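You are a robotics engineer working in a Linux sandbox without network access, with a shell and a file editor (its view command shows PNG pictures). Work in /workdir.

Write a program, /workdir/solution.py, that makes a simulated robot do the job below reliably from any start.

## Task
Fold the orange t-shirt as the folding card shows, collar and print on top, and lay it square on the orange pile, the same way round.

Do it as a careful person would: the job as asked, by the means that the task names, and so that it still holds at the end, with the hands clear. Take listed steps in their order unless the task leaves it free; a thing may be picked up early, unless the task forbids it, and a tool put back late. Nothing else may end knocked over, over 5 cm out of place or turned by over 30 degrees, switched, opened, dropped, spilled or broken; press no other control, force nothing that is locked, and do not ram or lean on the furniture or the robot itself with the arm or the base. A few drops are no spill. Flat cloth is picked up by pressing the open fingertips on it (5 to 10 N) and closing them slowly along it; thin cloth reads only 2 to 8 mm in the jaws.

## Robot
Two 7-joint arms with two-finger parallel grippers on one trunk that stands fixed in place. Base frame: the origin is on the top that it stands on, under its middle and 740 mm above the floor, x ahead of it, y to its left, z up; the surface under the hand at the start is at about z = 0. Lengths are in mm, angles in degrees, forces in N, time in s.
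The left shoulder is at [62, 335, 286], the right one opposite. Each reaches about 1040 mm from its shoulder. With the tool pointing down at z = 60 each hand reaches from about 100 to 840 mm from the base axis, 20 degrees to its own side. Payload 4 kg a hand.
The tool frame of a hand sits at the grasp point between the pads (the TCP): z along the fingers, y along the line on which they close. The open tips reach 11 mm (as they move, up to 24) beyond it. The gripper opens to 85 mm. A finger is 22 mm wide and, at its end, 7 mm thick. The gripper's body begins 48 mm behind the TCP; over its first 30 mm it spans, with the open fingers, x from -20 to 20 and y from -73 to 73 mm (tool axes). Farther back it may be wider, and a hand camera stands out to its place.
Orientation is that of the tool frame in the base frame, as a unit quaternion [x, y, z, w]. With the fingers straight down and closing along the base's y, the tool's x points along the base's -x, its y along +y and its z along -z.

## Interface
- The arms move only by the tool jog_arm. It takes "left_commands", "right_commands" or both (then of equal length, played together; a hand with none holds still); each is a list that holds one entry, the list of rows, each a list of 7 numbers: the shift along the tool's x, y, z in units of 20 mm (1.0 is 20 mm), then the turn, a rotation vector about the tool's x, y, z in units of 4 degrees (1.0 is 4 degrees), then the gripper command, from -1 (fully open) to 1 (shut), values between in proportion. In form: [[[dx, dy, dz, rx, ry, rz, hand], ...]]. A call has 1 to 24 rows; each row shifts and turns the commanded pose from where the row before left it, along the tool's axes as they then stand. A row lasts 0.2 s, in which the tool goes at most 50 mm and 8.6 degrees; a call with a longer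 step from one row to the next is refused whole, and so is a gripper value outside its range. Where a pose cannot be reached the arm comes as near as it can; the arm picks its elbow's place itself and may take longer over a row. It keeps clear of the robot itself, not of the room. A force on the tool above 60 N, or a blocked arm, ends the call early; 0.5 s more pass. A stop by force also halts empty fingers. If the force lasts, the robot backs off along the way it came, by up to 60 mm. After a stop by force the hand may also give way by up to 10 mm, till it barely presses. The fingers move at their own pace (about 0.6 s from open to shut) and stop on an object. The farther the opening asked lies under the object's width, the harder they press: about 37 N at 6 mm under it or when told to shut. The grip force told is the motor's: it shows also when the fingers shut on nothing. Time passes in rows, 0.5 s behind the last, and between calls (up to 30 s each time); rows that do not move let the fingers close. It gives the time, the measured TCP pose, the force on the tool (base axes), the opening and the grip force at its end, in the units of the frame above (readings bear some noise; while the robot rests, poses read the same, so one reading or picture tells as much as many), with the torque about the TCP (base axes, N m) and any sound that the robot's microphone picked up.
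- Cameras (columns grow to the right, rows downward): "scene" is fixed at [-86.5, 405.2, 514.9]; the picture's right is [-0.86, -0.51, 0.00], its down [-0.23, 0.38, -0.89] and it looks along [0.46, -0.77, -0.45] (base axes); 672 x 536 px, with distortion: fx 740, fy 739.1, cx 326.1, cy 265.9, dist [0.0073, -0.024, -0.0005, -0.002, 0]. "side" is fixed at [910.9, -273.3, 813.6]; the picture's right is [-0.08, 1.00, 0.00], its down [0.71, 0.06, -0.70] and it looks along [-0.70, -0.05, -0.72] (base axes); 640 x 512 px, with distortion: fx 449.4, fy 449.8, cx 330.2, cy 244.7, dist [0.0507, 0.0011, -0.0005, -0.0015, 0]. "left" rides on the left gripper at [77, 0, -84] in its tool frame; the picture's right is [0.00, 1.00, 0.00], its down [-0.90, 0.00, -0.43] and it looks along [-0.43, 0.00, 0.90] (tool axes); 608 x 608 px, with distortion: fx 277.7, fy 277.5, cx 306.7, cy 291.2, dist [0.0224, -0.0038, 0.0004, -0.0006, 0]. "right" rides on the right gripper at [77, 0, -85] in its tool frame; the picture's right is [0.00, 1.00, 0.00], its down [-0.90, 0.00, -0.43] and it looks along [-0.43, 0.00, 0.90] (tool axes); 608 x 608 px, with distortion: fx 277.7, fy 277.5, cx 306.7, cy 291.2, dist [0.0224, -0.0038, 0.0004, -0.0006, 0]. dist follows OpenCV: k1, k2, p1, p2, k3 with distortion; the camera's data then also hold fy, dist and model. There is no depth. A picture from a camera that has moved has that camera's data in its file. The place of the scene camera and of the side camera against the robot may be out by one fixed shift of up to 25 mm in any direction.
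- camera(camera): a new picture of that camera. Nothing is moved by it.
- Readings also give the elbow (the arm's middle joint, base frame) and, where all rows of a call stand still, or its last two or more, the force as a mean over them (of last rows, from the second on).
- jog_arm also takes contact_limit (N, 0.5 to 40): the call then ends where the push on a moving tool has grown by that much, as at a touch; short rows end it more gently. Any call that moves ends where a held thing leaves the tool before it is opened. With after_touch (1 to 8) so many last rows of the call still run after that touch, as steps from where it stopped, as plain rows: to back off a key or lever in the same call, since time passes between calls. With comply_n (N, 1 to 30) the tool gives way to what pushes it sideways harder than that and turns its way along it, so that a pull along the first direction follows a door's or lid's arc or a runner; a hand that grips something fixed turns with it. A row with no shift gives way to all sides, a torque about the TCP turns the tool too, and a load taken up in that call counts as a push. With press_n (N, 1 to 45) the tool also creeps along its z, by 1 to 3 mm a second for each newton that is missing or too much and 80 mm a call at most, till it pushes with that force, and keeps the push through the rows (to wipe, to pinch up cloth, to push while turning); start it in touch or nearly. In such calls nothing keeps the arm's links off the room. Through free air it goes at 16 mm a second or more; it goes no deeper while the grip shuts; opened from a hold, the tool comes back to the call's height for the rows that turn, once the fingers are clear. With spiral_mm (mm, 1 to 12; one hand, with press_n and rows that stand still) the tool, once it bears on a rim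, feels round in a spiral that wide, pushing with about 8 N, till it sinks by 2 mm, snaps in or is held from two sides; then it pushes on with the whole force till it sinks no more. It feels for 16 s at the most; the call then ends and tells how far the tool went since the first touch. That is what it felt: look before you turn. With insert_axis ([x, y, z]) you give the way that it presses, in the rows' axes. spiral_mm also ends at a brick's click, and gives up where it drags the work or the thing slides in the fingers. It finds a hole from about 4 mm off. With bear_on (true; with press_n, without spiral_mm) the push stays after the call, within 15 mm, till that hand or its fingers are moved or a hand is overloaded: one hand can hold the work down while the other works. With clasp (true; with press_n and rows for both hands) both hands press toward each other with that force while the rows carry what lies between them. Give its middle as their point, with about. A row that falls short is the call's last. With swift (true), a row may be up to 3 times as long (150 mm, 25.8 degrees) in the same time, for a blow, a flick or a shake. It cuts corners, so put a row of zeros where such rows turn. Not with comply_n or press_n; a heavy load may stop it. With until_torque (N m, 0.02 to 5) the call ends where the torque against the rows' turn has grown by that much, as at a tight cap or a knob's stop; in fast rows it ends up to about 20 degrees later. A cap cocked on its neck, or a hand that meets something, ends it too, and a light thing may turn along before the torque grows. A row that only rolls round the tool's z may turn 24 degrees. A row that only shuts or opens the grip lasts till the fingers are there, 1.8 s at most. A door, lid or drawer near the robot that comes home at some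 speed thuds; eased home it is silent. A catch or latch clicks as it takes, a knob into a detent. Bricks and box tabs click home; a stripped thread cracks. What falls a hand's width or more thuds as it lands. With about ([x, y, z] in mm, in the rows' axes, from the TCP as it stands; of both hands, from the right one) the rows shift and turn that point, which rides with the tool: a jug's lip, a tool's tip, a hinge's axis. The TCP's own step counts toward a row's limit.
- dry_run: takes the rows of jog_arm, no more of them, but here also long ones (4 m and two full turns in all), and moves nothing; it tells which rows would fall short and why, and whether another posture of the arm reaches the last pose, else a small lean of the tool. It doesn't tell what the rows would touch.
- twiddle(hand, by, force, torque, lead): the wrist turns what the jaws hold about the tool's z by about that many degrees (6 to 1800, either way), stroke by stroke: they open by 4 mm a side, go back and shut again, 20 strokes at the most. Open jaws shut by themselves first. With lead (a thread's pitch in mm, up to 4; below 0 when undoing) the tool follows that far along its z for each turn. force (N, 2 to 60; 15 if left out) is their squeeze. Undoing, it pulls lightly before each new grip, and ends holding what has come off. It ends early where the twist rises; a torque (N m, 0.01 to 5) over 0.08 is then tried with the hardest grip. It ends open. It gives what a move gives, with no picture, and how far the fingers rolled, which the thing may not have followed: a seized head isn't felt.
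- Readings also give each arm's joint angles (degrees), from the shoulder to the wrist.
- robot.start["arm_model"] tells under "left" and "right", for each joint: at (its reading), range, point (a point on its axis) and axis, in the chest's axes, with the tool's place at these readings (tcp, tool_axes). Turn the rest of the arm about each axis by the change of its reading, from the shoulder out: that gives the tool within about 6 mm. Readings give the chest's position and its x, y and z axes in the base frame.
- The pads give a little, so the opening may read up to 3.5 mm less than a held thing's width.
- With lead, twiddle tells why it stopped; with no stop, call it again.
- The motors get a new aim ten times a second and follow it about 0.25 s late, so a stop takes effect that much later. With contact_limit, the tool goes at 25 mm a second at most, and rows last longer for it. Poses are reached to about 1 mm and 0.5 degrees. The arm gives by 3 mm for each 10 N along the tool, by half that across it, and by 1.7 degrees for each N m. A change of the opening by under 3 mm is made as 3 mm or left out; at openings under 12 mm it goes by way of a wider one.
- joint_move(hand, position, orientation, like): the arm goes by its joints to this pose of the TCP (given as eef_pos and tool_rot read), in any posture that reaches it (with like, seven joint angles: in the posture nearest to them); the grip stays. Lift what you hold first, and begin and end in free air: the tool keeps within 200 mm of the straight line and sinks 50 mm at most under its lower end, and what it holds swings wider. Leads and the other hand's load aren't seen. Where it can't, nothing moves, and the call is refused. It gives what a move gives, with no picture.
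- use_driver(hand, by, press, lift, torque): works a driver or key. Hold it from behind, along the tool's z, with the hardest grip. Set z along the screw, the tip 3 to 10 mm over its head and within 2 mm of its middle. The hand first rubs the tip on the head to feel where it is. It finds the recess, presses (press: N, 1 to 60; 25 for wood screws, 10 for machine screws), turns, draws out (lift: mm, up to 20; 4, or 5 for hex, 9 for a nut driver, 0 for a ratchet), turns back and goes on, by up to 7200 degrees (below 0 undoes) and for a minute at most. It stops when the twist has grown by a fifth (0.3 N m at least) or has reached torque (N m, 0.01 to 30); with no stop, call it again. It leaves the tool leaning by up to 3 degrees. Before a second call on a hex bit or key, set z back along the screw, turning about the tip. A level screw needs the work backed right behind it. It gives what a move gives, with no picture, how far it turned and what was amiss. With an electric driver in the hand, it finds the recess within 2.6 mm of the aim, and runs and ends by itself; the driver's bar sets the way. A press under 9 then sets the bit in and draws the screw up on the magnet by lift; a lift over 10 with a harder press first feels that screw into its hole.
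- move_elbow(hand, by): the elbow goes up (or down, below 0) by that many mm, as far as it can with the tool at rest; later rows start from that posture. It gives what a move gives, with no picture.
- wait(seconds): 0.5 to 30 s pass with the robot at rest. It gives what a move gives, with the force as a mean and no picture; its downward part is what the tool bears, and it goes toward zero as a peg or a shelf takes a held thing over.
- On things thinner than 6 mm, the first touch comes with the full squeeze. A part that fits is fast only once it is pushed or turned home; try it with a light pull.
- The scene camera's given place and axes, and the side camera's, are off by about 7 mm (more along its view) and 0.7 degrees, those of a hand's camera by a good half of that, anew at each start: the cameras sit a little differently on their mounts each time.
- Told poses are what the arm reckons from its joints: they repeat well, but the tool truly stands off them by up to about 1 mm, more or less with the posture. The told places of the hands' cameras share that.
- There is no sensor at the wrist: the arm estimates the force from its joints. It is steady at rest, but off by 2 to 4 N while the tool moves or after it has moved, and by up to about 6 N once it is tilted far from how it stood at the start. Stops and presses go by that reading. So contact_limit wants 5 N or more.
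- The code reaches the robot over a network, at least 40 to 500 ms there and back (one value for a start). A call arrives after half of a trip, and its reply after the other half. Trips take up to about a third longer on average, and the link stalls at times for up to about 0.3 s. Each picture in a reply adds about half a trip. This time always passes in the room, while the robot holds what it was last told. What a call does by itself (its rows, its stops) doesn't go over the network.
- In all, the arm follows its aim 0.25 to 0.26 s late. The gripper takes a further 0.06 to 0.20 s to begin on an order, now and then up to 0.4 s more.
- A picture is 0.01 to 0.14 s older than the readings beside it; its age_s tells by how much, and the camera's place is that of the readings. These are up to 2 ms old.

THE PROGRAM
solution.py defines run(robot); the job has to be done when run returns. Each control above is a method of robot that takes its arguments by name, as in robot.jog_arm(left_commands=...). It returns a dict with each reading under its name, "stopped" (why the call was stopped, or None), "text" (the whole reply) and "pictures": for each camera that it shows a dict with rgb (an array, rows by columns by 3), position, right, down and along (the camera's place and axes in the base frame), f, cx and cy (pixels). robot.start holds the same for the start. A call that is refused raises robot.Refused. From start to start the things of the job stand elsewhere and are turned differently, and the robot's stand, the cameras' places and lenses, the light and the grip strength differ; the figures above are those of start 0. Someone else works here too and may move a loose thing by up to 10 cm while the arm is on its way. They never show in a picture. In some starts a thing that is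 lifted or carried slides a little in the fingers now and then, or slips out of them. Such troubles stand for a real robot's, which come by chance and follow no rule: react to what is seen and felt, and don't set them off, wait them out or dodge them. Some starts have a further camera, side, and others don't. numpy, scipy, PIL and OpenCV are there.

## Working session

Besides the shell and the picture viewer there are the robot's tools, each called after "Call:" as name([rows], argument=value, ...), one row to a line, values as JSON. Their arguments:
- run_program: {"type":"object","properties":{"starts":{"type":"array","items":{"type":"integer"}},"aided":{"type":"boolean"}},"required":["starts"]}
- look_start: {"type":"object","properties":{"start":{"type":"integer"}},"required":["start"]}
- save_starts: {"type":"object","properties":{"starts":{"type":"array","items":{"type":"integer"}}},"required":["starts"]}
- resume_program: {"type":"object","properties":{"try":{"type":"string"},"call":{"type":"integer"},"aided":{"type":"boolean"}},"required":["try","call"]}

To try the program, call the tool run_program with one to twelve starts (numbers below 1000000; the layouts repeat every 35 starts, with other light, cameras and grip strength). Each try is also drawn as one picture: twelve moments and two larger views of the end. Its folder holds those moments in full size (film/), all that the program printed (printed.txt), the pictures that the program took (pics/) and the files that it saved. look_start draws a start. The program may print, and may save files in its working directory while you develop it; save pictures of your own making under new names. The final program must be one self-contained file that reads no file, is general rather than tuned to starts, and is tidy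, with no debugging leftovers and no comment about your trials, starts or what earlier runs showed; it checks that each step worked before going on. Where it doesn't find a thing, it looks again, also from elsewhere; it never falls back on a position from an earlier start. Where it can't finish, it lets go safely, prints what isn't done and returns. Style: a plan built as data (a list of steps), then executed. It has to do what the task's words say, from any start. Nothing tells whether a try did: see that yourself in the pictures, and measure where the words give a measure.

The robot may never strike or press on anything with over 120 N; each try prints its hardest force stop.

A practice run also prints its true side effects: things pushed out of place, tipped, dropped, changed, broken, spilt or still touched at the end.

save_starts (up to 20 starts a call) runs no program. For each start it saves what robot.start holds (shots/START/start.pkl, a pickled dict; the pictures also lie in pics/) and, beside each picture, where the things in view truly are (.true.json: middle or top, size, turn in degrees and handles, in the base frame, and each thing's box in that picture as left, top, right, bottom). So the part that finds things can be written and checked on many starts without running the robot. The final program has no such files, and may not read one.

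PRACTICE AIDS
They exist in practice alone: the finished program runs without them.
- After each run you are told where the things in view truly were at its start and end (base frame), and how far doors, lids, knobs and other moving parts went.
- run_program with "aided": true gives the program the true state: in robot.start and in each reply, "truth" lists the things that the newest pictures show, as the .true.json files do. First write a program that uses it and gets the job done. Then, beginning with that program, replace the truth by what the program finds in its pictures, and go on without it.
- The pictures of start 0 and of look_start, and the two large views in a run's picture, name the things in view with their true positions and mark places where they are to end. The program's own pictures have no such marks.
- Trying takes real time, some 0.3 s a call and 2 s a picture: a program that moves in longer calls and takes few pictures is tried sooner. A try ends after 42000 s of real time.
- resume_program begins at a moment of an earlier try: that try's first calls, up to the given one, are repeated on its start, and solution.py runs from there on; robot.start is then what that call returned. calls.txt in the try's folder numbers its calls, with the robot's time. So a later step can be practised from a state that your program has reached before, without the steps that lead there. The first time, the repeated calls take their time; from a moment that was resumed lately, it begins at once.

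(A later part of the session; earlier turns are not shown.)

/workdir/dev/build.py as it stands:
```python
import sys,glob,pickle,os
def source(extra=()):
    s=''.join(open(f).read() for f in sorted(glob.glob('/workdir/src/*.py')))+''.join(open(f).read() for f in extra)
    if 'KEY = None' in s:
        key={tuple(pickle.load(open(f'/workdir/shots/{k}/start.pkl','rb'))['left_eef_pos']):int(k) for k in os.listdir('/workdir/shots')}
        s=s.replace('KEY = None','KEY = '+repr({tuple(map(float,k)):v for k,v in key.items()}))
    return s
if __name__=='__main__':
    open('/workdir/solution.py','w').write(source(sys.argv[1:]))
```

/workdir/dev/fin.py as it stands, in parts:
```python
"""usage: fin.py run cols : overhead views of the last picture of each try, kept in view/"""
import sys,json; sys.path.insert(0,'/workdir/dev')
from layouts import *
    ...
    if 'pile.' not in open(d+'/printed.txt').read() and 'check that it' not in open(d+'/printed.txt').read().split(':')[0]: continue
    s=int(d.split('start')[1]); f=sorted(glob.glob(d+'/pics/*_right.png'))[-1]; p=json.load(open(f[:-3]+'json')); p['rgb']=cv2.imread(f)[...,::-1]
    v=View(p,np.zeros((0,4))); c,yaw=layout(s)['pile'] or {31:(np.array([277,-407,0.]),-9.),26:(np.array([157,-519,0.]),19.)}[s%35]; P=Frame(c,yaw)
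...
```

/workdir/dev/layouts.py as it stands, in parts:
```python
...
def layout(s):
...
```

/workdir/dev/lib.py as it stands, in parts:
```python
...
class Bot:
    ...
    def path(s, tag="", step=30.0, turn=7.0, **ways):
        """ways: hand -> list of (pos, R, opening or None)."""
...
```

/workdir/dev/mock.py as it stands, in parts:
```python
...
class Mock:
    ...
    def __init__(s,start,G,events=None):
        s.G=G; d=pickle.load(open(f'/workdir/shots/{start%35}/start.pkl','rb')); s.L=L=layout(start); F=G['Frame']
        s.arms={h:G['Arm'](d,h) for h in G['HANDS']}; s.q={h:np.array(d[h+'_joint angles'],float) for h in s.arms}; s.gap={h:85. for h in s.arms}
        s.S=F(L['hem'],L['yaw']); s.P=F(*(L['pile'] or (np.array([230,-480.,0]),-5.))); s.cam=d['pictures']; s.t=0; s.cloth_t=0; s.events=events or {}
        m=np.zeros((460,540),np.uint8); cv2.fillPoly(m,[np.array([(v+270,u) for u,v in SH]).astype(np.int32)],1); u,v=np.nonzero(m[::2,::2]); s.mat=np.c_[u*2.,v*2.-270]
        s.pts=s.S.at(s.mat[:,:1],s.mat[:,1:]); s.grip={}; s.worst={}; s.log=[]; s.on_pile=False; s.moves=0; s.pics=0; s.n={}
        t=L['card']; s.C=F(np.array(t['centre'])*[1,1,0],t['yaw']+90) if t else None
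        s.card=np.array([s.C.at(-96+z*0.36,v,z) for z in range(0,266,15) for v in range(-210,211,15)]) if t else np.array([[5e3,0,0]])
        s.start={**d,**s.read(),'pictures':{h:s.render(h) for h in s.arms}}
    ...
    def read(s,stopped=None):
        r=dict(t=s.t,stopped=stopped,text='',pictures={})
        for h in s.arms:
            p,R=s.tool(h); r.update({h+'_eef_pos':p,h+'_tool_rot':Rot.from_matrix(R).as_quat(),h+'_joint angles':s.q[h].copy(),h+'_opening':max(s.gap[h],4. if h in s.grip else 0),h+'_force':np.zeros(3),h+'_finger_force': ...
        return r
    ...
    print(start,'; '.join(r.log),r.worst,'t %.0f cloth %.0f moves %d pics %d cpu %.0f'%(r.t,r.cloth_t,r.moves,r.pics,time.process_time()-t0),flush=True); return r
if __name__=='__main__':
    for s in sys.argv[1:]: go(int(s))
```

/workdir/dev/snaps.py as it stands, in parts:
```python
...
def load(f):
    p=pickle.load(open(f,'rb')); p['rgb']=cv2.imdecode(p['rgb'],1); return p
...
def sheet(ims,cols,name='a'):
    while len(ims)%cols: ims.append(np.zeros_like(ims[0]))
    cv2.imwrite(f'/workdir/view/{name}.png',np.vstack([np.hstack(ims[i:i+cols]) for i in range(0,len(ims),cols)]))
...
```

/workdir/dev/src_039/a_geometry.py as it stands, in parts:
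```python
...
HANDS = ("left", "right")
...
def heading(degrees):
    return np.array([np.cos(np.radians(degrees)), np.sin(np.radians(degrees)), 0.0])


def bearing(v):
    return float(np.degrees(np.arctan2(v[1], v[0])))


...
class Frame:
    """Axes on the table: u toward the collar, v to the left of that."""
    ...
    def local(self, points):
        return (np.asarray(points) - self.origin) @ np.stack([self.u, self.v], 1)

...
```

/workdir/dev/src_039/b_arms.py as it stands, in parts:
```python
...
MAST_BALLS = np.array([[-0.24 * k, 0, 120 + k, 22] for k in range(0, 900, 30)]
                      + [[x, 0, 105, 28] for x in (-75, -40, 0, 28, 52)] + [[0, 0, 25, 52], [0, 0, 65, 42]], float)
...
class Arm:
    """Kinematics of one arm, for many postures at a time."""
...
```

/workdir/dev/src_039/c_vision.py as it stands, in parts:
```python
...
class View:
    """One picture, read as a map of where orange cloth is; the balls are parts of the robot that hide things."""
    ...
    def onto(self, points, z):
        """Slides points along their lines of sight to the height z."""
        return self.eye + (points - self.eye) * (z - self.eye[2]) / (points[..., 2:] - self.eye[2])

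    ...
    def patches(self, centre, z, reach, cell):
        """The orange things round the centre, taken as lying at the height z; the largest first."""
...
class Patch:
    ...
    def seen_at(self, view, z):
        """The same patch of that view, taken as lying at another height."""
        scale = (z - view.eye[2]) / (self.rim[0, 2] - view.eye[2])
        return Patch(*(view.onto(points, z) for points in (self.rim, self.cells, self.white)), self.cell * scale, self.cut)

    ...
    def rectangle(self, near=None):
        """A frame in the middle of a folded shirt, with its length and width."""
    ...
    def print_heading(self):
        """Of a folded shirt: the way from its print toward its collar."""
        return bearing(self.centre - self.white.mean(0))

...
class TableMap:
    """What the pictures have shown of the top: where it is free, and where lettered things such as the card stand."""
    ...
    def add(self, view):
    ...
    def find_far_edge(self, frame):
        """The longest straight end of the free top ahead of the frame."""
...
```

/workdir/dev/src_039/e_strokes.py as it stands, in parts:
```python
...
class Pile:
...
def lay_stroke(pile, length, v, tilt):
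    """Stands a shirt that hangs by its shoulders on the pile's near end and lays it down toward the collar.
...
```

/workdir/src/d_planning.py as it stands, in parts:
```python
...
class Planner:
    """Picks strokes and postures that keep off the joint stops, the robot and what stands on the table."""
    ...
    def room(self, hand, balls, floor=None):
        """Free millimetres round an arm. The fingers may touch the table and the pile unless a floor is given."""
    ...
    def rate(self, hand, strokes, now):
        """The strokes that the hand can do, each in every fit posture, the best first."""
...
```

Call:
run_program(starts=[351,352,356,357,358,361,365,369,375,376,378,382])

```text
start 351: the program ran to its end; ended at 299 s after 121 calls; force stops 0; side effects: none; picture: runs/039_start351/film.png
truly, at the start (base frame, mm): orange t-shirt middle [384.0, 25.0, 2.0], its own corners (two of the hem, then the upper outer ends) [[170.0, -164.0, 2.0], [137.0, 168.0, 2.0], [474.0, 287.0, 3.0], [523.0, -215.0, 3.0]], the middle of its top edge [586.0, 44.0, 2.0], 100% lying open; folded orange t-shirt middle [357.0, -449.0, 52.0], turned -118.0 degrees; tissue carton middle [680.0, 470.0, 40.0], turned -95.0 degrees; folded orange t-shirt middle [362.0, -443.0, 31.0], turned -117.0 degrees; folded orange t-shirt middle [354.0, -446.0, 10.0], turned -119.0 degrees
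truly, at the end (base frame, mm): orange t-shirt middle [353.0, -444.0, 75.0], its own corners (two of the hem, then the upper outer ends) [[450.0, -464.0, 82.0], [415.0, -512.0, 73.0], [401.0, -418.0, 73.0], [361.0, -503.0, 77.0]], the middle of its top edge [446.0, -492.0, 65.0], 26% lying open; folded orange t-shirt middle [357.0, -449.0, 52.0], turned -118.0 degrees; folded orange t-shirt middle [362.0, -443.0, 31.0], turned -117.0 degrees; folded orange t-shirt middle [354.0, -446.0, 10.0], turned -119.0 degrees
The shirt lies folded on its pile.

start 352: the program ran to its end; ended at 299 s after 122 calls; force stops 0; side effects: none; picture: runs/039_start352/film.png
truly, at the start (base frame, mm): orange t-shirt middle [364.0, -50.0, 2.0], its own corners (two of the hem, then the upper outer ends) [[112.0, -183.0, 2.0], [157.0, 146.0, 2.0], [512.0, 184.0, 3.0], [444.0, -316.0, 3.0]], the middle of its top edge [565.0, -77.0, 2.0], 100% lying open; folding card middle [554.0, -590.0, 133.0], turned -93.0 degrees; folded orange t-shirt middle [160.0, -528.0, 52.0], turned -97.0 degrees; folded orange t-shirt middle [166.0, -529.0, 31.0], turned -96.0 degrees; tissue carton middle [630.0, 370.0, 40.0], turned -95.0 degrees; folded orange t-shirt middle [160.0, -536.0, 10.0], turned -99.0 degrees
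truly, at the end (base frame, mm): orange t-shirt middle [151.0, -536.0, 73.0], its own corners (two of the hem, then the upper outer ends) [[250.0, -508.0, 78.0], [247.0, -576.0, 72.0], [174.0, -486.0, 75.0], [173.0, -586.0, 77.0]], the middle of its top edge [261.0, -541.0, 69.0], 27% lying open; folded orange t-shirt middle [160.0, -528.0, 52.0], turned -97.0 degrees; folded orange t-shirt middle [166.0, -529.0, 31.0], turned -96.0 degrees; folded orange t-shirt middle [160.0, -536.0, 10.0], turned -99.0 degrees
The shirt lies folded on its pile.

start 356: the program ran to its end; ended at 394 s after 157 calls; force stops 0; side effects: none; picture: runs/039_start356/film.png
truly, at the start (base frame, mm): orange t-shirt middle [261.0, -87.0, 2.0], its own corners (two of the hem, then the upper outer ends) [[203.0, -366.0, 2.0], [-22.0, -121.0, 2.0], [175.0, 177.0, 3.0], [516.0, -195.0, 3.0]], the middle of its top edge [411.0, 50.0, 2.0], 100% lying open; folded orange t-shirt middle [420.0, -413.0, 52.0], turned -61.0 degrees; folded orange t-shirt middle [425.0, -410.0, 31.0], turned -60.0 degrees; folded orange t-shirt middle [422.0, -417.0, 10.0], turned -62.0 degrees; folding card middle [885.0, -314.0, 133.0], turned -46.0 degrees
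truly, at the end (base frame, mm): orange t-shirt middle [422.0, -408.0, 73.0], its own corners (two of the hem, then the upper outer ends) [[492.0, -341.0, 72.0], [513.0, -397.0, 70.0], [425.0, -350.0, 72.0], [468.0, -442.0, 76.0]], the middle of its top edge [518.0, -356.0, 64.0], 27% lying open; tissue carton middle [184.0, 424.0, 40.0], turned -50.0 degrees; folded orange t-shirt middle [420.0, -413.0, 52.0], turned -61.0 degrees; folded orange t-shirt middle [425.0, -410.0, 31.0], turned -60.0 degrees; folded orange t-shirt middle [422.0, -417.0, 10.0], turned -62.0 degrees
The shirt lies folded on its pile.

start 357: the program ran to its end; ended at 318 s after 128 calls; force stops 0; side effects: none; picture: runs/039_start357/film.png
truly, at the start (base frame, mm): orange t-shirt middle [294.0, 18.0, 2.0], its own corners (two of the hem, then the upper outer ends) [[328.0, -266.0, 2.0], [36.0, -105.0, 2.0], [128.0, 240.0, 3.0], [570.0, -3.0, 3.0]], the middle of its top edge [391.0, 195.0, 2.0], 100% lying open; folded orange t-shirt middle [532.0, -405.0, 52.0], turned -41.0 degrees; folded orange t-shirt middle [531.0, -393.0, 31.0], turned -40.0 degrees; folded orange t-shirt middle [533.0, -402.0, 10.0], turned -42.0 degrees; folding card middle [819.0, -191.0, 133.0], turned -43.0 degrees
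truly, at the end (base frame, mm): orange t-shirt middle [526.0, -405.0, 74.0], its own corners (two of the hem, then the upper outer ends) [[561.0, -314.0, 77.0], [606.0, -364.0, 71.0], [510.0, -351.0, 79.0], [583.0, -414.0, 77.0]], the middle of its top edge [601.0, -331.0, 68.0], 27% lying open; folded orange t-shirt middle [532.0, -405.0, 52.0], turned -41.0 degrees; tissue carton middle [184.0, 495.0, 40.0], turned -50.0 degrees; folded orange t-shirt middle [531.0, -393.0, 31.0], turned -40.0 degrees; folded orange t-shirt middle [533.0, -402.0, 10.0], turned -42.0 degrees
The shirt lies folded on its pile.

start 358: the program ran to its end; ended at 301 s after 120 calls; force stops 0; side effects: none; picture: runs/039_start358/film.png
truly, at the start (base frame, mm): orange t-shirt middle [380.0, -46.0, 2.0], its own corners (two of the hem, then the upper outer ends) [[119.0, -162.0, 2.0], [187.0, 164.0, 2.0], [544.0, 177.0, 3.0], [441.0, -317.0, 3.0]], the middle of its top edge [579.0, -87.0, 2.0], 100% lying open; folding card middle [577.0, -629.0, 133.0], turned -87.0 degrees; folded orange t-shirt middle [188.0, -517.0, 52.0], turned -97.0 degrees; folded orange t-shirt middle [193.0, -517.0, 31.0], turned -96.0 degrees; folded orange t-shirt middle [187.0, -524.0, 10.0], turned -98.0 degrees; tissue carton middle [630.0, 370.0, 40.0], turned -95.0 degrees
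truly, at the end (base frame, mm): orange t-shirt middle [185.0, -521.0, 74.0], its own corners (two of the hem, then the upper outer ends) [[281.0, -504.0, 79.0], [263.0, -556.0, 71.0], [208.0, -467.0, 72.0], [211.0, -575.0, 78.0]], the middle of its top edge [292.0, -533.0, 65.0], 26% lying open; folded orange t-shirt middle [188.0, -517.0, 52.0], turned -97.0 degrees; folded orange t-shirt middle [193.0, -517.0, 31.0], turned -96.0 degrees; folded orange t-shirt middle [187.0, -524.0, 10.0], turned -98.0 degrees
The shirt lies folded on its pile.

start 361: the program ran to its end; ended at 305 s after 129 calls; force stops 0; side effects: none; picture: runs/039_start361/film.png
truly, at the start (base frame, mm): orange t-shirt middle [290.0, -15.0, 2.0], its own corners (two of the hem, then the upper outer ends) [[298.0, -300.0, 2.0], [22.0, -114.0, 2.0], [145.0, 221.0, 3.0], [563.0, -62.0, 3.0]], the middle of its top edge [403.0, 153.0, 2.0], 100% lying open; folded orange t-shirt middle [510.0, -351.0, 52.0], turned -20.0 degrees; folded orange t-shirt middle [511.0, -348.0, 31.0], turned -19.0 degrees; folded orange t-shirt middle [514.0, -355.0, 10.0], turned -21.0 degrees; folding card middle [848.0, -252.0, 133.0], turned -45.0 degrees
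truly, at the end (base frame, mm): orange t-shirt middle [503.0, -353.0, 72.0], its own corners (two of the hem, then the upper outer ends) [[501.0, -246.0, 73.0], [576.0, -271.0, 76.0], [462.0, -321.0, 74.0], [559.0, -346.0, 76.0]], the middle of its top edge [547.0, -258.0, 75.0], 28% lying open; folded orange t-shirt middle [510.0, -351.0, 52.0], turned -20.0 degrees; tissue carton middle [184.0, 495.0, 40.0], turned -50.0 degrees; folded orange t-shirt middle [511.0, -348.0, 31.0], turned -19.0 degrees; folded orange t-shirt middle [514.0, -355.0, 10.0], turned -21.0 degrees
The shirt lies folded on its pile.

start 365: the program ran to its end; ended at 334 s after 131 calls; force stops 0; side effects: none; picture: runs/039_start365/film.png
truly, at the start (base frame, mm): orange t-shirt middle [380.0, 92.0, 2.0], its own corners (two of the hem, then the upper outer ends) [[130.0, -44.0, 2.0], [171.0, 286.0, 2.0], [525.0, 328.0, 3.0], [463.0, -172.0, 3.0]], the middle of its top edge [581.0, 67.0, 2.0], 100% lying open; folded orange t-shirt middle [267.0, -327.0, 52.0], turned -95.0 degrees; folded orange t-shirt middle [273.0, -325.0, 31.0], turned -94.0 degrees; folded orange t-shirt middle [266.0, -333.0, 10.0], turned -96.0 degrees; folding card middle [620.0, -456.0, 133.0], turned -85.0 degrees
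truly, at the end (base frame, mm): orange t-shirt middle [254.0, -324.0, 72.0], its own corners (two of the hem, then the upper outer ends) [[359.0, -295.0, 73.0], [334.0, -360.0, 75.0], [294.0, -278.0, 72.0], [267.0, -386.0, 76.0]], the middle of its top edge [363.0, -327.0, 71.0], 27% lying open; folded orange t-shirt middle [267.0, -327.0, 52.0], turned -95.0 degrees; folded orange t-shirt middle [273.0, -325.0, 31.0], turned -94.0 degrees; folded orange t-shirt middle [266.0, -333.0, 10.0], turned -96.0 degrees
The shirt lies folded on its pile.

start 369: the program ran to its end; ended at 334 s after 133 calls; force stops 0; side effects: none; picture: runs/039_start369/film.png
truly, at the start (base frame, mm): orange t-shirt middle [373.0, 103.0, 2.0], its own corners (two of the hem, then the upper outer ends) [[148.0, -72.0, 2.0], [135.0, 261.0, 2.0], [478.0, 360.0, 3.0], [498.0, -145.0, 3.0]], the middle of its top edge [576.0, 111.0, 2.0], 100% lying open; folded orange t-shirt middle [313.0, -332.0, 52.0], turned -57.0 degrees; folded orange t-shirt middle [314.0, -329.0, 31.0], turned -55.0 degrees; folded orange t-shirt middle [313.0, -337.0, 10.0], turned -58.0 degrees; tissue carton middle [680.0, 520.0, 40.0], turned -95.0 degrees
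truly, at the end (base frame, mm): orange t-shirt middle [305.0, -338.0, 73.0], its own corners (two of the hem, then the upper outer ends) [[354.0, -251.0, 72.0], [401.0, -308.0, 79.0], [318.0, -273.0, 72.0], [357.0, -368.0, 79.0]], the middle of its top edge [393.0, -279.0, 64.0], 29% lying open; folded orange t-shirt middle [313.0, -332.0, 52.0], turned -57.0 degrees; folded orange t-shirt middle [314.0, -329.0, 31.0], turned -55.0 degrees; folded orange t-shirt middle [313.0, -337.0, 10.0], turned -58.0 degrees
The shirt lies folded on its pile.

start 375: the program ran to its end; ended at 368 s after 143 calls; force stops 0; side effects: none; picture: runs/039_start375/film.png
truly, at the start (base frame, mm): orange t-shirt middle [358.0, 36.0, 2.0], its own corners (two of the hem, then the upper outer ends) [[268.0, -235.0, 2.0], [73.0, 34.0, 2.0], [303.0, 307.0, 3.0], [598.0, -101.0, 2.0]], the middle of its top edge [522.0, 155.0, 2.0], 100% lying open; folded orange t-shirt middle [470.0, -414.0, 52.0], turned -44.0 degrees; folded orange t-shirt middle [471.0, -404.0, 31.0], turned -42.0 degrees; folded orange t-shirt middle [471.0, -415.0, 10.0], turned -45.0 degrees; folding card middle [826.0, -229.0, 133.0], turned -50.0 degrees
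truly, at the end (base frame, mm): orange t-shirt middle [464.0, -417.0, 73.0], its own corners (two of the hem, then the upper outer ends) [[510.0, -324.0, 72.0], [544.0, -367.0, 80.0], [425.0, -362.0, 72.0], [519.0, -428.0, 76.0]], the middle of its top edge [548.0, -344.0, 72.0], 27% lying open; folded orange t-shirt middle [470.0, -414.0, 52.0], turned -44.0 degrees; tissue carton middle [184.0, 495.0, 40.0], turned -50.0 degrees; folded orange t-shirt middle [471.0, -404.0, 31.0], turned -42.0 degrees; folded orange t-shirt middle [471.0, -415.0, 10.0], turned -45.0 degrees
The shirt lies folded on its pile.

start 376: the program ran to its end; ended at 217 s after 78 calls; force stops 0; side effects: none; picture: runs/039_start376/film.png
truly, at the start (base frame, mm): orange t-shirt middle [333.0, -84.0, 2.0], its own corners (two of the hem, then the upper outer ends) [[80.0, -215.0, 2.0], [128.0, 114.0, 2.0], [483.0, 149.0, 3.0], [410.0, -350.0, 3.0]], the middle of its top edge [534.0, -113.0, 2.0], 100% lying open; folding card middle [589.0, -565.0, 133.0], turned -94.0 degrees; folded orange t-shirt middle [157.0, -519.0, 52.0], turned -71.0 degrees; folded orange t-shirt middle [161.0, -514.0, 31.0], turned -70.0 degrees; tissue carton middle [630.0, 370.0, 40.0], turned -95.0 degrees; folded orange t-shirt middle [158.0, -520.0, 10.0], turned -72.0 degrees
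truly, at the end (base frame, mm): orange t-shirt middle [477.0, -136.0, 12.0], its own corners (two of the hem, then the upper outer ends) [[557.0, -190.0, 10.0], [579.0, -141.0, 9.0], [483.0, -206.0, 12.0], [530.0, -85.0, 6.0]], the middle of its top edge [592.0, -171.0, 2.0], 28% lying open
Could not bring the collar round: the pile lies out of the arms' reach.
Not done: bring the collar round; turn the shirt over onto the pile; smooth it out; check that it lies square on the pile

start 378: the program ran to its end; ended at 308 s after 129 calls; force stops 0; side effects: none; picture: runs/039_start378/film.png
truly, at the start (base frame, mm): orange t-shirt middle [319.0, -7.0, 2.0], its own corners (two of the hem, then the upper outer ends) [[336.0, -292.0, 2.0], [54.0, -114.0, 2.0], [167.0, 224.0, 3.0], [593.0, -45.0, 3.0]], the middle of its top edge [427.0, 164.0, 2.0], 100% lying open; folded orange t-shirt middle [544.0, -382.0, 52.0], turned -64.0 degrees; folded orange t-shirt middle [547.0, -378.0, 31.0], turned -63.0 degrees; folded orange t-shirt middle [543.0, -384.0, 10.0], turned -65.0 degrees; folding card middle [856.0, -283.0, 133.0], turned -48.0 degrees
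truly, at the end (base frame, mm): orange t-shirt middle [539.0, -387.0, 75.0], its own corners (two of the hem, then the upper outer ends) [[606.0, -304.0, 73.0], [637.0, -379.0, 71.0], [551.0, -330.0, 75.0], [586.0, -415.0, 77.0]], the middle of its top edge [628.0, -331.0, 80.0], 26% lying open; folded orange t-shirt middle [544.0, -382.0, 52.0], turned -64.0 degrees; tissue carton middle [184.0, 495.0, 40.0], turned -50.0 degrees; folded orange t-shirt middle [547.0, -378.0, 31.0], turned -63.0 degrees; folded orange t-shirt middle [543.0, -384.0, 10.0], turned -65.0 degrees
The shirt lies folded on its pile.

start 382: the program ran to its end; ended at 276 s after 122 calls; force stops 0; side effects: none; picture: runs/039_start382/film.png
truly, at the start (base frame, mm): orange t-shirt middle [417.0, -22.0, 2.0], its own corners (two of the hem, then the upper outer ends) [[183.0, -185.0, 2.0], [189.0, 148.0, 2.0], [536.0, 228.0, 3.0], [527.0, -277.0, 3.0]], the middle of its top edge [620.0, -26.0, 2.0], 100% lying open; folded orange t-shirt middle [302.0, -382.0, 52.0], turned -93.0 degrees; folded orange t-shirt middle [307.0, -379.0, 31.0], turned -92.0 degrees; folded orange t-shirt middle [301.0, -387.0, 10.0], turned -95.0 degrees; tissue carton middle [680.0, 470.0, 40.0], turned -95.0 degrees
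truly, at the end (base frame, mm): orange t-shirt middle [295.0, -382.0, 74.0], its own corners (two of the hem, then the upper outer ends) [[390.0, -358.0, 72.0], [395.0, -413.0, 77.0], [323.0, -320.0, 71.0], [319.0, -443.0, 79.0]], the middle of its top edge [402.0, -392.0, 67.0], 25% lying open; folded orange t-shirt middle [302.0, -382.0, 52.0], turned -93.0 degrees; folded orange t-shirt middle [307.0, -379.0, 31.0], turned -92.0 degrees; folded orange t-shirt middle [301.0, -387.0, 10.0], turned -95.0 degrees
The shirt lies folded on its pile.
```

```bash
cd /workdir; export OMP_NUM_THREADS=1; sed -i "s/^    s=int(d.split('start')\[1\]); f=sorted/    if 'pile.' not in open(d+'\/printed.txt').read() and 'check that it' not in open(d+'\/printed.txt').read().split(':')[0]: continue\n&/" dev/fin.py; python3 dev/fin.py 039 6 | tr '\n' ';'; echo
cat > dev/t_feas.py <<'EOF'
import sys; sys.path.insert(0,'/workdir/dev')
from mock import *
G={}; exec(build.source(),G); globals().update({k:v for k,v in G.items() if k[0]!='_'})
def count(s,d,yaw,top,spec=None):
    r=Mock(s,G); P=Planner(r.start); pile=P.pile=Pile(Frame(r.P.origin+[*d,0],r.P.yaw+yaw),np.array([219.,180]),top)
    leans=[(lean,last) for lean in range(-15,76,15) for last in (-40,-25,-10,10,30,45) if -72<last-lean<32]; out=[]
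    for hand,pitches,lates,v in zip(HANDS,((0,12,24,36,48),(15,0,-15,-30)),((0,12,24,36),(0,)),(70,-70)):
        st=[lay_stroke(pile,237,v,(f,p,*l,late)) for f,p,l,late in itertools.product((1,-1),pitches,leans,lates)]
        R=P.rate(hand,st,r.q[hand]); out.append('%s %d %s'%(hand[0],len({x.tilt for x in R}),R and '%.0f %s'%(R[0].cost,str(R[0].tilt).replace(' ',''))))
    return ' '.join(out)
if __name__=='__main__':
  for s in (26,2,8):
    for d,yaw,top in (((0,0),1.7,62.),((0,0),0,62.),((-4,-4),0,62.),((0,0),0,56.),((0,0),0,68.),((-10,-10),0,62.)): print(s,d,yaw,top,count(s,d,yaw,top),flush=True)
EOF
python3 dev/t_feas.py
```

```text
351 outline [219. 185.] skew -1.2;352 outline [228. 196.] skew 4.9;356 outline [228. 184.] skew 1.0;357 outline [216. 188.] skew -2.2;358 outline [225. 186.] skew 1.8;361 outline [223. 193.] skew -1.4;365 outline [218. 187.] skew 1.3;369 outline [234. 197.] skew 6.7;375 outline [220. 180.] skew -3.0;378 outline [221. 190.] skew 1.9;382 outline [228. 182.] skew 6.4;
26 (0, 0) 1.7 62.0 l 176 4 (1,36,60,-10,12) r 208 1 (-1,-15,-15,-10,0)
26 (0, 0) 0 62.0 l 183 4 (1,36,60,-10,12) r 208 1 (1,-15,0,-10,0)
26 (-4, -4) 0 62.0 l 156 4 (1,36,60,-10,12) r 208 1 (1,-15,0,-10,0)
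26 (0, 0) 0 56.0 l 178 4 (1,36,60,-10,12) r 206 1 (-1,-15,-15,-10,0)
26 (0, 0) 0 68.0 l 178 4 (1,36,60,-10,12) r 210 1 (1,-15,0,-10,0)
26 (-10, -10) 0 62.0 l 141 4 (1,36,60,-10,12) r 210 1 (-1,-15,-15,-10,0)
2 (0, 0) 1.7 62.0 l 12 8 (1,36,75,10,24) r 230 0 (-1,0,15,-10,0)
2 (0, 0) 0 62.0 l 20 8 (1,36,60,-10,24) r 228 0 (-1,0,15,-10,0)
2 (-4, -4) 0 62.0 l 17 8 (1,36,60,-10,24) r 227 0 (-1,0,15,-10,0)
2 (0, 0) 0 56.0 l 20 8 (1,36,75,10,12) r 232 0 (-1,0,15,-10,0)
2 (0, 0) 0 68.0 l 19 8 (1,36,60,-10,24) r 224 0 (-1,0,15,-10,0)
2 (-10, -10) 0 62.0 l 11 9 (1,36,60,-10,24) r 224 0 (-1,0,15,-10,0)
8 (0, 0) 1.7 62.0 l 44 6 (1,36,75,10,12) r 217 1 (-1,0,0,-10,0)
8 (0, 0) 0 62.0 l 49 6 (1,36,60,-10,24) r 216 1 (-1,0,15,-10,0)
8 (-4, -4) 0 62.0 l 47 6 (1,36,60,-10,24) r 215 0 (-1,0,0,-10,0)
8 (0, 0) 0 56.0 l 52 6 (1,36,60,-10,24) r 215 1 (-1,0,15,-10,0)
8 (0, 0) 0 68.0 l 49 6 (1,36,60,-10,12) r 218 1 (-1,0,15,-10,0)
8 (-10, -10) 0 62.0 l 39 6 (1,36,60,-10,12) r 225 1 (-1,0,15,-10,0)
```

View /workdir/view/fin039.png

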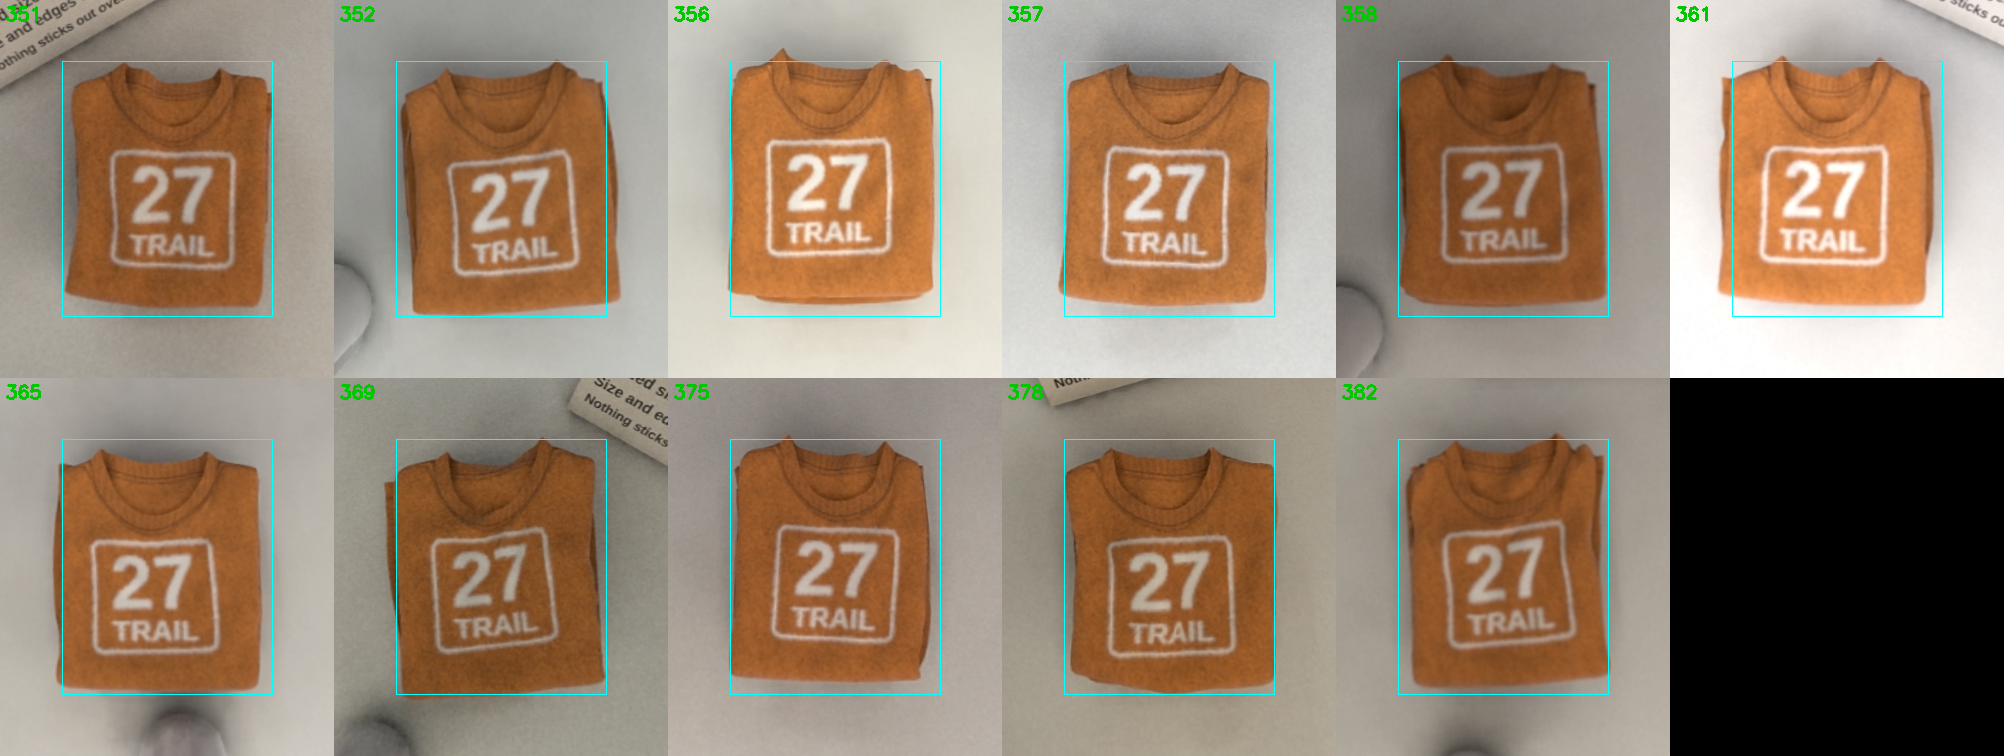

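```bash
cd /workdir; export OMP_NUM_THREADS=1; cat > dev/t_map2.py <<'EOF'
import sys,json; sys.path.insert(0,'/workdir/dev')
from mock import *
from snaps import load,sheet
G={}; exec(build.source(),G); globals().update({k:v for k,v in G.items() if k[0]!='_'})
def views(d,s):
    r=Mock(s,G); cols=np.vstack([MAST_BALLS]+[a.column for a in r.arms.values()])
    fs=sorted(glob.glob(d+'/v*_right.pkl'))
    if fs: return [(f,View(load(f),load(f)['balls'])) for f in fs if 'still' not in f]
    out=[]
    for f in [d+'/pics/000_left.png']+sorted(glob.glob(d+'/pics/*_right.png')):
        p=json.load(open(f[:-3]+'json')); p['rgb']=cv2.imread(f)[...,::-1]
        if p['position'][2]>330: out.append((f,View(p,cols)))
    return out
def draw(T,s):
    im=np.zeros((*T.free.shape,3),np.uint8); im[T.seen]=70; im[T.free]=190; im[T.to_standing==0]=(0,160,255); im[ndimage.binary_opening(T.lettered&~T.free,np.ones((3,3)))]=(0,0,255)
    r=Mock(s,G); im[(np.abs(r.P.local(T.grid))<[110,90]).all(-1)]//=2
    return cv2.resize(im[::-1,::-1],None,fx=1.5,fy=1.5,interpolation=0)
if __name__=='__main__':
    ims=[]
    for d in sys.argv[1:]:
        s=int(d.split('start')[1]); T=TableMap(); L=layout(s)
        for k,(f,v) in enumerate(views('/workdir/runs/'+d,s)):
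            T.add(v)
            if k==6: T.find_far_edge(Frame(L['hem']+220*heading(L['yaw']),L['yaw']))
            print(f.split('/')[-1][:4].strip('_v'),int(T.read(T.to_standing,Mock(s,G).P.origin)),end='; ')
        print(s,bearing(T.away),T.depth); ims.append(draw(T,s))
    sheet(ims,len(ims))
EOF
python3 dev/t_map2.py 039_start376 035_start341 034_start306
```

```text
000 791; 000 246; 004 265; 006 265; 009 265; 012 275; 015 275; 019 275; 021 275; 027 275; 047 275; 051 275; 069 275; 072 275; 086 275; 102 275; 104 275; 376 1.7300384130188373 719.0856902453152
000 802; 000 250; 004 148; 006 265; 009 265; 012 265; 015 265; 019 265; 021 265; 026 265; 046 265; 049 265; 067 265; 069 265; 083 265; 098 265; 101 265; 111 265; 113 268; 115 268; 129 268; 163 275; 341 0.7300384130188372 720.6395608889982
003 250; 005 250; 007 250; 009 250; 011 265; 014 265; 016 265; 019 265; 025 265; 033 265; 035 265; 040 265; 048 265; 050 265; 055 265; 061 265; 066 265; 074 265; 076 265; 079 265; 084 265; 086 280; 088 280; 093 280; 130 280; 306 -0.2699615869811627 717.0957616163294
```

View /workdir/view/a.png

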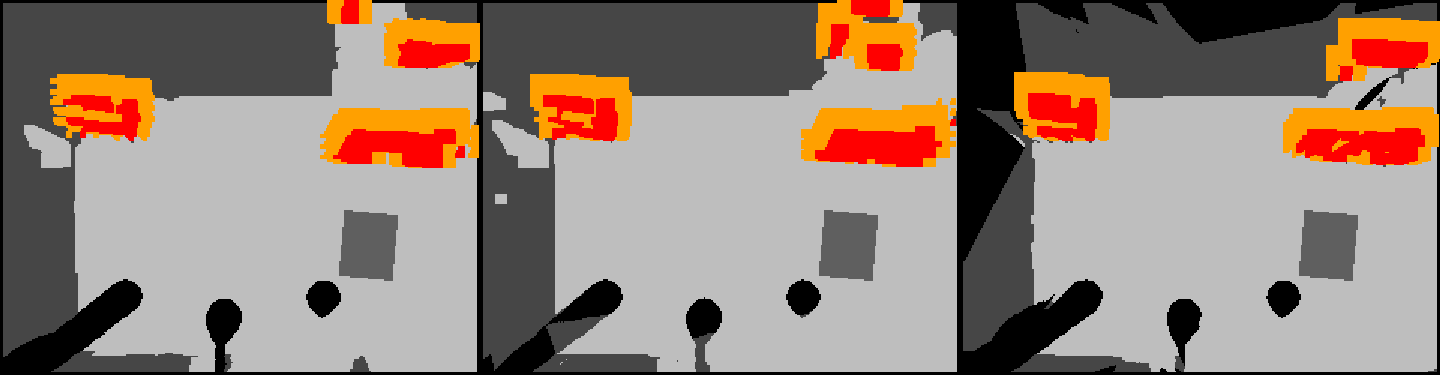

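```bash
cd /workdir; export OMP_NUM_THREADS=1; sed -i "s/(L\['pile'\] or (np.array(\[230,-480.,0\]),-5.))/(L['pile'] or {31:(np.array([277,-407,0.]),-9.),26:(np.array([157,-519,0.]),19.)}[start%35])/" dev/mock.py
cat > /tmp/f2.py <<'EOF'
import sys; sys.path.insert(0,'/workdir/dev')
from t_feas import *
if sys.argv[1]=='a':
    for d,yaw,top in (((0,0),3,62.),((0,0),1.3,62.),((-4,-4),1.3,62.),((0,0),1.3,56.),((0,0),1.3,68.),((5,5),1.3,62.)): print(26,d,yaw,top,count(26,d,yaw,top),flush=True)
    R=range(0,14)
else: R=range(14,35)
print('; '.join('%d: %s'%(s,'/'.join(count(s,(0,0),1.3,62.).split()[1:3])) for s in R))
EOF
(python3 /tmp/f2.py a > /tmp/m1.txt 2>&1 & python3 /tmp/f2.py b > /tmp/m2.txt 2>&1; wait); cat /tmp/m1.txt /tmp/m2.txt; sed -n '/def postures/,/^$/p;/def slack/,/^$/p' src/b_arms.py
```

```text
26 (0, 0) 3 62.0 l 6 15 (1,12,75,30,36) r 233 0 (-1,0,0,-10,0)
26 (0, 0) 1.3 62.0 l 7 15 (1,12,75,10,24) r 233 0 (-1,0,0,-10,0)
26 (-4, -4) 1.3 62.0 l 6 16 (1,12,75,10,24) r 233 0 (-1,0,0,-10,0)
26 (0, 0) 1.3 56.0 l 9 14 (1,12,75,10,24) r 233 0 (-1,-15,0,-10,0)
26 (0, 0) 1.3 68.0 l 6 15 (1,12,75,10,24) r 234 0 (-1,0,0,-10,0)
26 (5, 5) 1.3 62.0 l 9 13 (1,12,75,10,24) r 234 0 (-1,-15,0,-10,0)
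0: 264/3; 1: 164/3; 2: 16/8; 3: 292/2; 4: 651/1; 5: 430/2; 6: 833/1; 7: 642/2; 8: 44/6; 9: 568/1; 10: 390/3; 11: 655/1; 12: 698/1; 13: 827/1
14: 980/1; 15: 982/0; 16: 194/2; 17: 516/2; 18: 274/2; 19: 924/1; 20: 266/3; 21: 480/1; 22: 772/2; 23: 355/3; 24: 748/1; 25: 724/1; 26: 7/15; 27: 510/1; 28: 600/2; 29: 442/2; 30: 270/3; 31: 647/1; 32: 768/1; 33: 338/1; 34: 278/3
    def postures(self, pose):
        """Elbow-up postures that reach the pose, with the elbow swung out or in by different amounts."""
        wrist = pose.p - 309 * pose.R[:, 2] - self.points[1]
        aim = bearing(wrist) * self.axes[0, 2]
        q = np.array([[aim + 0.6 * swing, 45, swing, 95, -0.6 * swing, 55, 0] for swing in range(-100, 81, 20)], float)
        axes_now = self.chain(q)[1]
        twist = np.arctan2(axes_now[:, :, 1] @ pose.R[:, 0], axes_now[:, :, 0] @ pose.R[:, 0])
        q[:, 6] = np.degrees(twist) * np.sign(self.axes[6] @ self.tool[:, 2])
        return q

    def slack(self, q):
        """Degrees to the nearest joint stop; a nearly straight elbow counts as one."""
        room = np.minimum(q - self.limits[:, 0], self.limits[:, 1] - q).min(-1)
        return np.minimum(room, (q[..., 3] - 20) / 2)
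```

Call:
save_starts(starts=[376])

```text
shots/376: start.pkl, pics/000_scene.true.json, pics/000_right.true.json, pics/000_left.true.json, pics/000_side.true.json
```

```bash
cd /workdir; export OMP_NUM_THREADS=1; cat > /tmp/f3.py <<'EOF'
import sys; sys.path.insert(0,'/workdir/dev')
from t_map2 import *
st=pickle.load(open('/workdir/shots/376/start.pkl','rb')); P=Planner(st); L=layout(376); r=Mock(376,G)
print([P.arms[h].points[1].round() for h in HANDS],[r.arms[h].points[1].round() for h in HANDS])
V=views('/workdir/runs/039_start376',376)
for k,(f,v) in enumerate(V):
    P.table.add(v)
    if k==6: P.table.find_far_edge(Frame(L['hem']+220*heading(L['yaw']),L['yaw']))
sights=[(v,[q for q in v.patches(r.P.origin,49,340,1.25) if q.printed][0]) for f,v in V[7:9]]
heights=np.arange(5.,160,.5); pr=[np.array([v.onto(p.white.mean(0),z) for z in heights]) for v,p in sights]; top=heights[np.linalg.norm(pr[0]-pr[1],axis=1).argmin()]+5
q=sights[0][1].seen_at(sights[0][0],top-11); F,*size=q.rectangle(q.print_heading()); print(F,size,top)
q=V[-1][1].patches(np.array([477,-136,0.]),9,250,1.25)[0]; _,l,w=q.rectangle(-15); print(l,w)
pile=P.pile=Pile(F,np.array(size),top); now=np.array(st['left_joint angles'])
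pickle.dump((F.origin,F.yaw,size,top,l,w),open('/tmp/p376.pkl','wb'))
leans=[(lean,last) for lean in range(-15,76,15) for last in (-40,-25,-10,10,30,45) if -72<last-lean<32]
def show(tilts,n=8):
    R=P.rate('left',[lay_stroke(pile,l,w/2-25,t) for t in tilts],now); best={}
    for x in R: best.setdefault(x.tilt,x)
    print(len(best),*['%s %.0f room %.0f@%d'%(str(t).replace(' ',''),x.cost,P.room('left',x.balls).min(),P.room('left',x.balls).argmin()) for t,x in list(best.items())[:n]],flush=True)
T0=[(f,p,*ll,late) for f,p,ll,late in itertools.product((1,-1),(0,12,24,36,48),leans,(0,12,24,36))]
T1=list(itertools.product((1,),range(0,49,6),(60,67,75,82,90),(0,10,20,30,45),(0,12,24,36,48)))
show(T0); show(T1); P.table=TableMap(); show(T0); show(T1)
EOF
python3 /tmp/f3.py
```

```text
[array([ 62., 335., 286.]), array([  65., -327.,  286.])] [array([ 62., 335., 286.]), array([  63., -334.,  286.])]
Frame(origin=array([ 158.09803536, -525.61636161,    0.        ]), yaw=np.float64(19.9914445039405)) [np.float64(218.42049596694247), np.float64(178.4708158180489)] 64.0
233.89703662599055 182.14438828515966
0
80 (1,18,90,10,24) 9 room 8@0 (1,18,90,20,24) 10 room 8@0 (1,18,90,10,12) 10 room 1@0 (1,18,90,0,12) 10 room 1@0 (1,18,90,0,24) 10 room 6@8 (1,18,90,20,12) 10 room 1@0 (1,18,90,30,24) 10 room 8@0 (1,18,90,30,12) 11 room 1@0
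0
80 (1,18,90,10,24) 9 room 8@0 (1,18,90,20,24) 10 room 8@0 (1,18,90,10,12) 10 room 1@0 (1,18,90,0,12) 10 room 1@0 (1,18,90,0,24) 10 room 6@8 (1,18,90,20,12) 10 room 1@0 (1,18,90,30,24) 10 room 8@0 (1,18,90,30,12) 11 room 1@0
```

```bash
cd /workdir; export OMP_NUM_THREADS=1; cat > /tmp/f4.py <<'EOF'
import sys; sys.path.insert(0,'/workdir/dev')
from t_map2 import *
S={int(k):pickle.load(open(f'/workdir/shots/{k}/start.pkl','rb')) for k in __import__('os').listdir('/workdir/shots')}
X={k:np.r_[Arm(d,'left').points[1],Arm(d,'right').points[1]] for k,d in S.items()}; A=np.array(list(X.values()))
s=int(sys.argv[1])
if s==26: print(len(A),A.min(0).round(),A.max(0).round(),A.std(0).round(1))
worst=max(X,key=lambda k:X[k][3]+X[k][4]*.5); r=Mock(s,G)
for st,d in ((s,(0,0)),(worst,(-3,-7)),(worst,(-12,-15))):
    P=Planner(S[st]); pile=P.pile=Pile(Frame(r.P.origin+[*d,0],r.P.yaw+1.3),np.array([219.,180]),63.)
    T=list(itertools.product((1,-1),range(0,49,6),(60,75,83,90),(-10,10,30,45),(0,12,24,36)))
    R=P.rate('left',[lay_stroke(pile,234,66,t) for t in T if t[3]-t[2]>-82],np.array(S[st]['left_joint angles'])); best={}
    for x in R: best.setdefault(x.tilt[1:3],x)
    print(s,st,X[st][3:5].round(),d,*['%s:%.0f'%(','.join(map(str,x.tilt[1:])),x.cost) for t,x in list(best.items())[:11]],flush=True)
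EOF
(python3 /tmp/f4.py 26 > /tmp/m1.txt 2>&1 & python3 /tmp/f4.py 2 > /tmp/m2.txt 2>&1; wait); cat /tmp/m1.txt /tmp/m2.txt
```

```text
47 [  57.  334.  286.   56. -336.  286.] [  64.  336.  286.   65. -327.  286.] [1.7 0.4 0.1 2.4 1.9 0.1]
26 26 [  63. -334.] (0, 0) 18,90,10,24:10 18,83,10,36:12 12,90,30,12:13 18,75,10,36:14 12,83,30,24:14 12,75,30,24:16 24,90,10,36:16 12,60,30,36:18
26 33 [  65. -327.] (-3, -7) 18,90,10,24:10 18,83,10,24:13 18,75,10,36:14 24,90,10,36:16
26 33 [  65. -327.] (-12, -15) 18,90,10,24:11 18,83,10,36:14 18,75,10,36:16
2 2 [  56. -334.] (0, 0) 36,60,-10,24:8 36,75,10,12:8 36,83,10,12:8 30,60,-10,12:8 42,90,10,12:8 42,83,10,24:9 42,75,10,24:9 36,90,10,0:9 42,60,-10,36:11 48,90,10,24:11 48,83,10,36:12
2 33 [  65. -327.] (-3, -7) 36,60,-10,24:7 36,75,10,12:8 42,90,10,24:9 42,83,10,24:9 36,83,10,12:9 30,60,-10,12:9 42,75,10,24:10 36,90,10,0:10 42,60,-10,36:11 48,90,10,24:12 48,83,10,36:13
2 33 [  65. -327.] (-12, -15) 36,60,-10,24:9 42,90,10,24:10 42,83,10,24:10 36,75,10,24:10 36,83,10,12:11 42,75,10,36:12 36,90,10,12:13 42,60,-10,36:13 48,90,10,36:14 48,83,10,36:15 48,75,10,36:17
```

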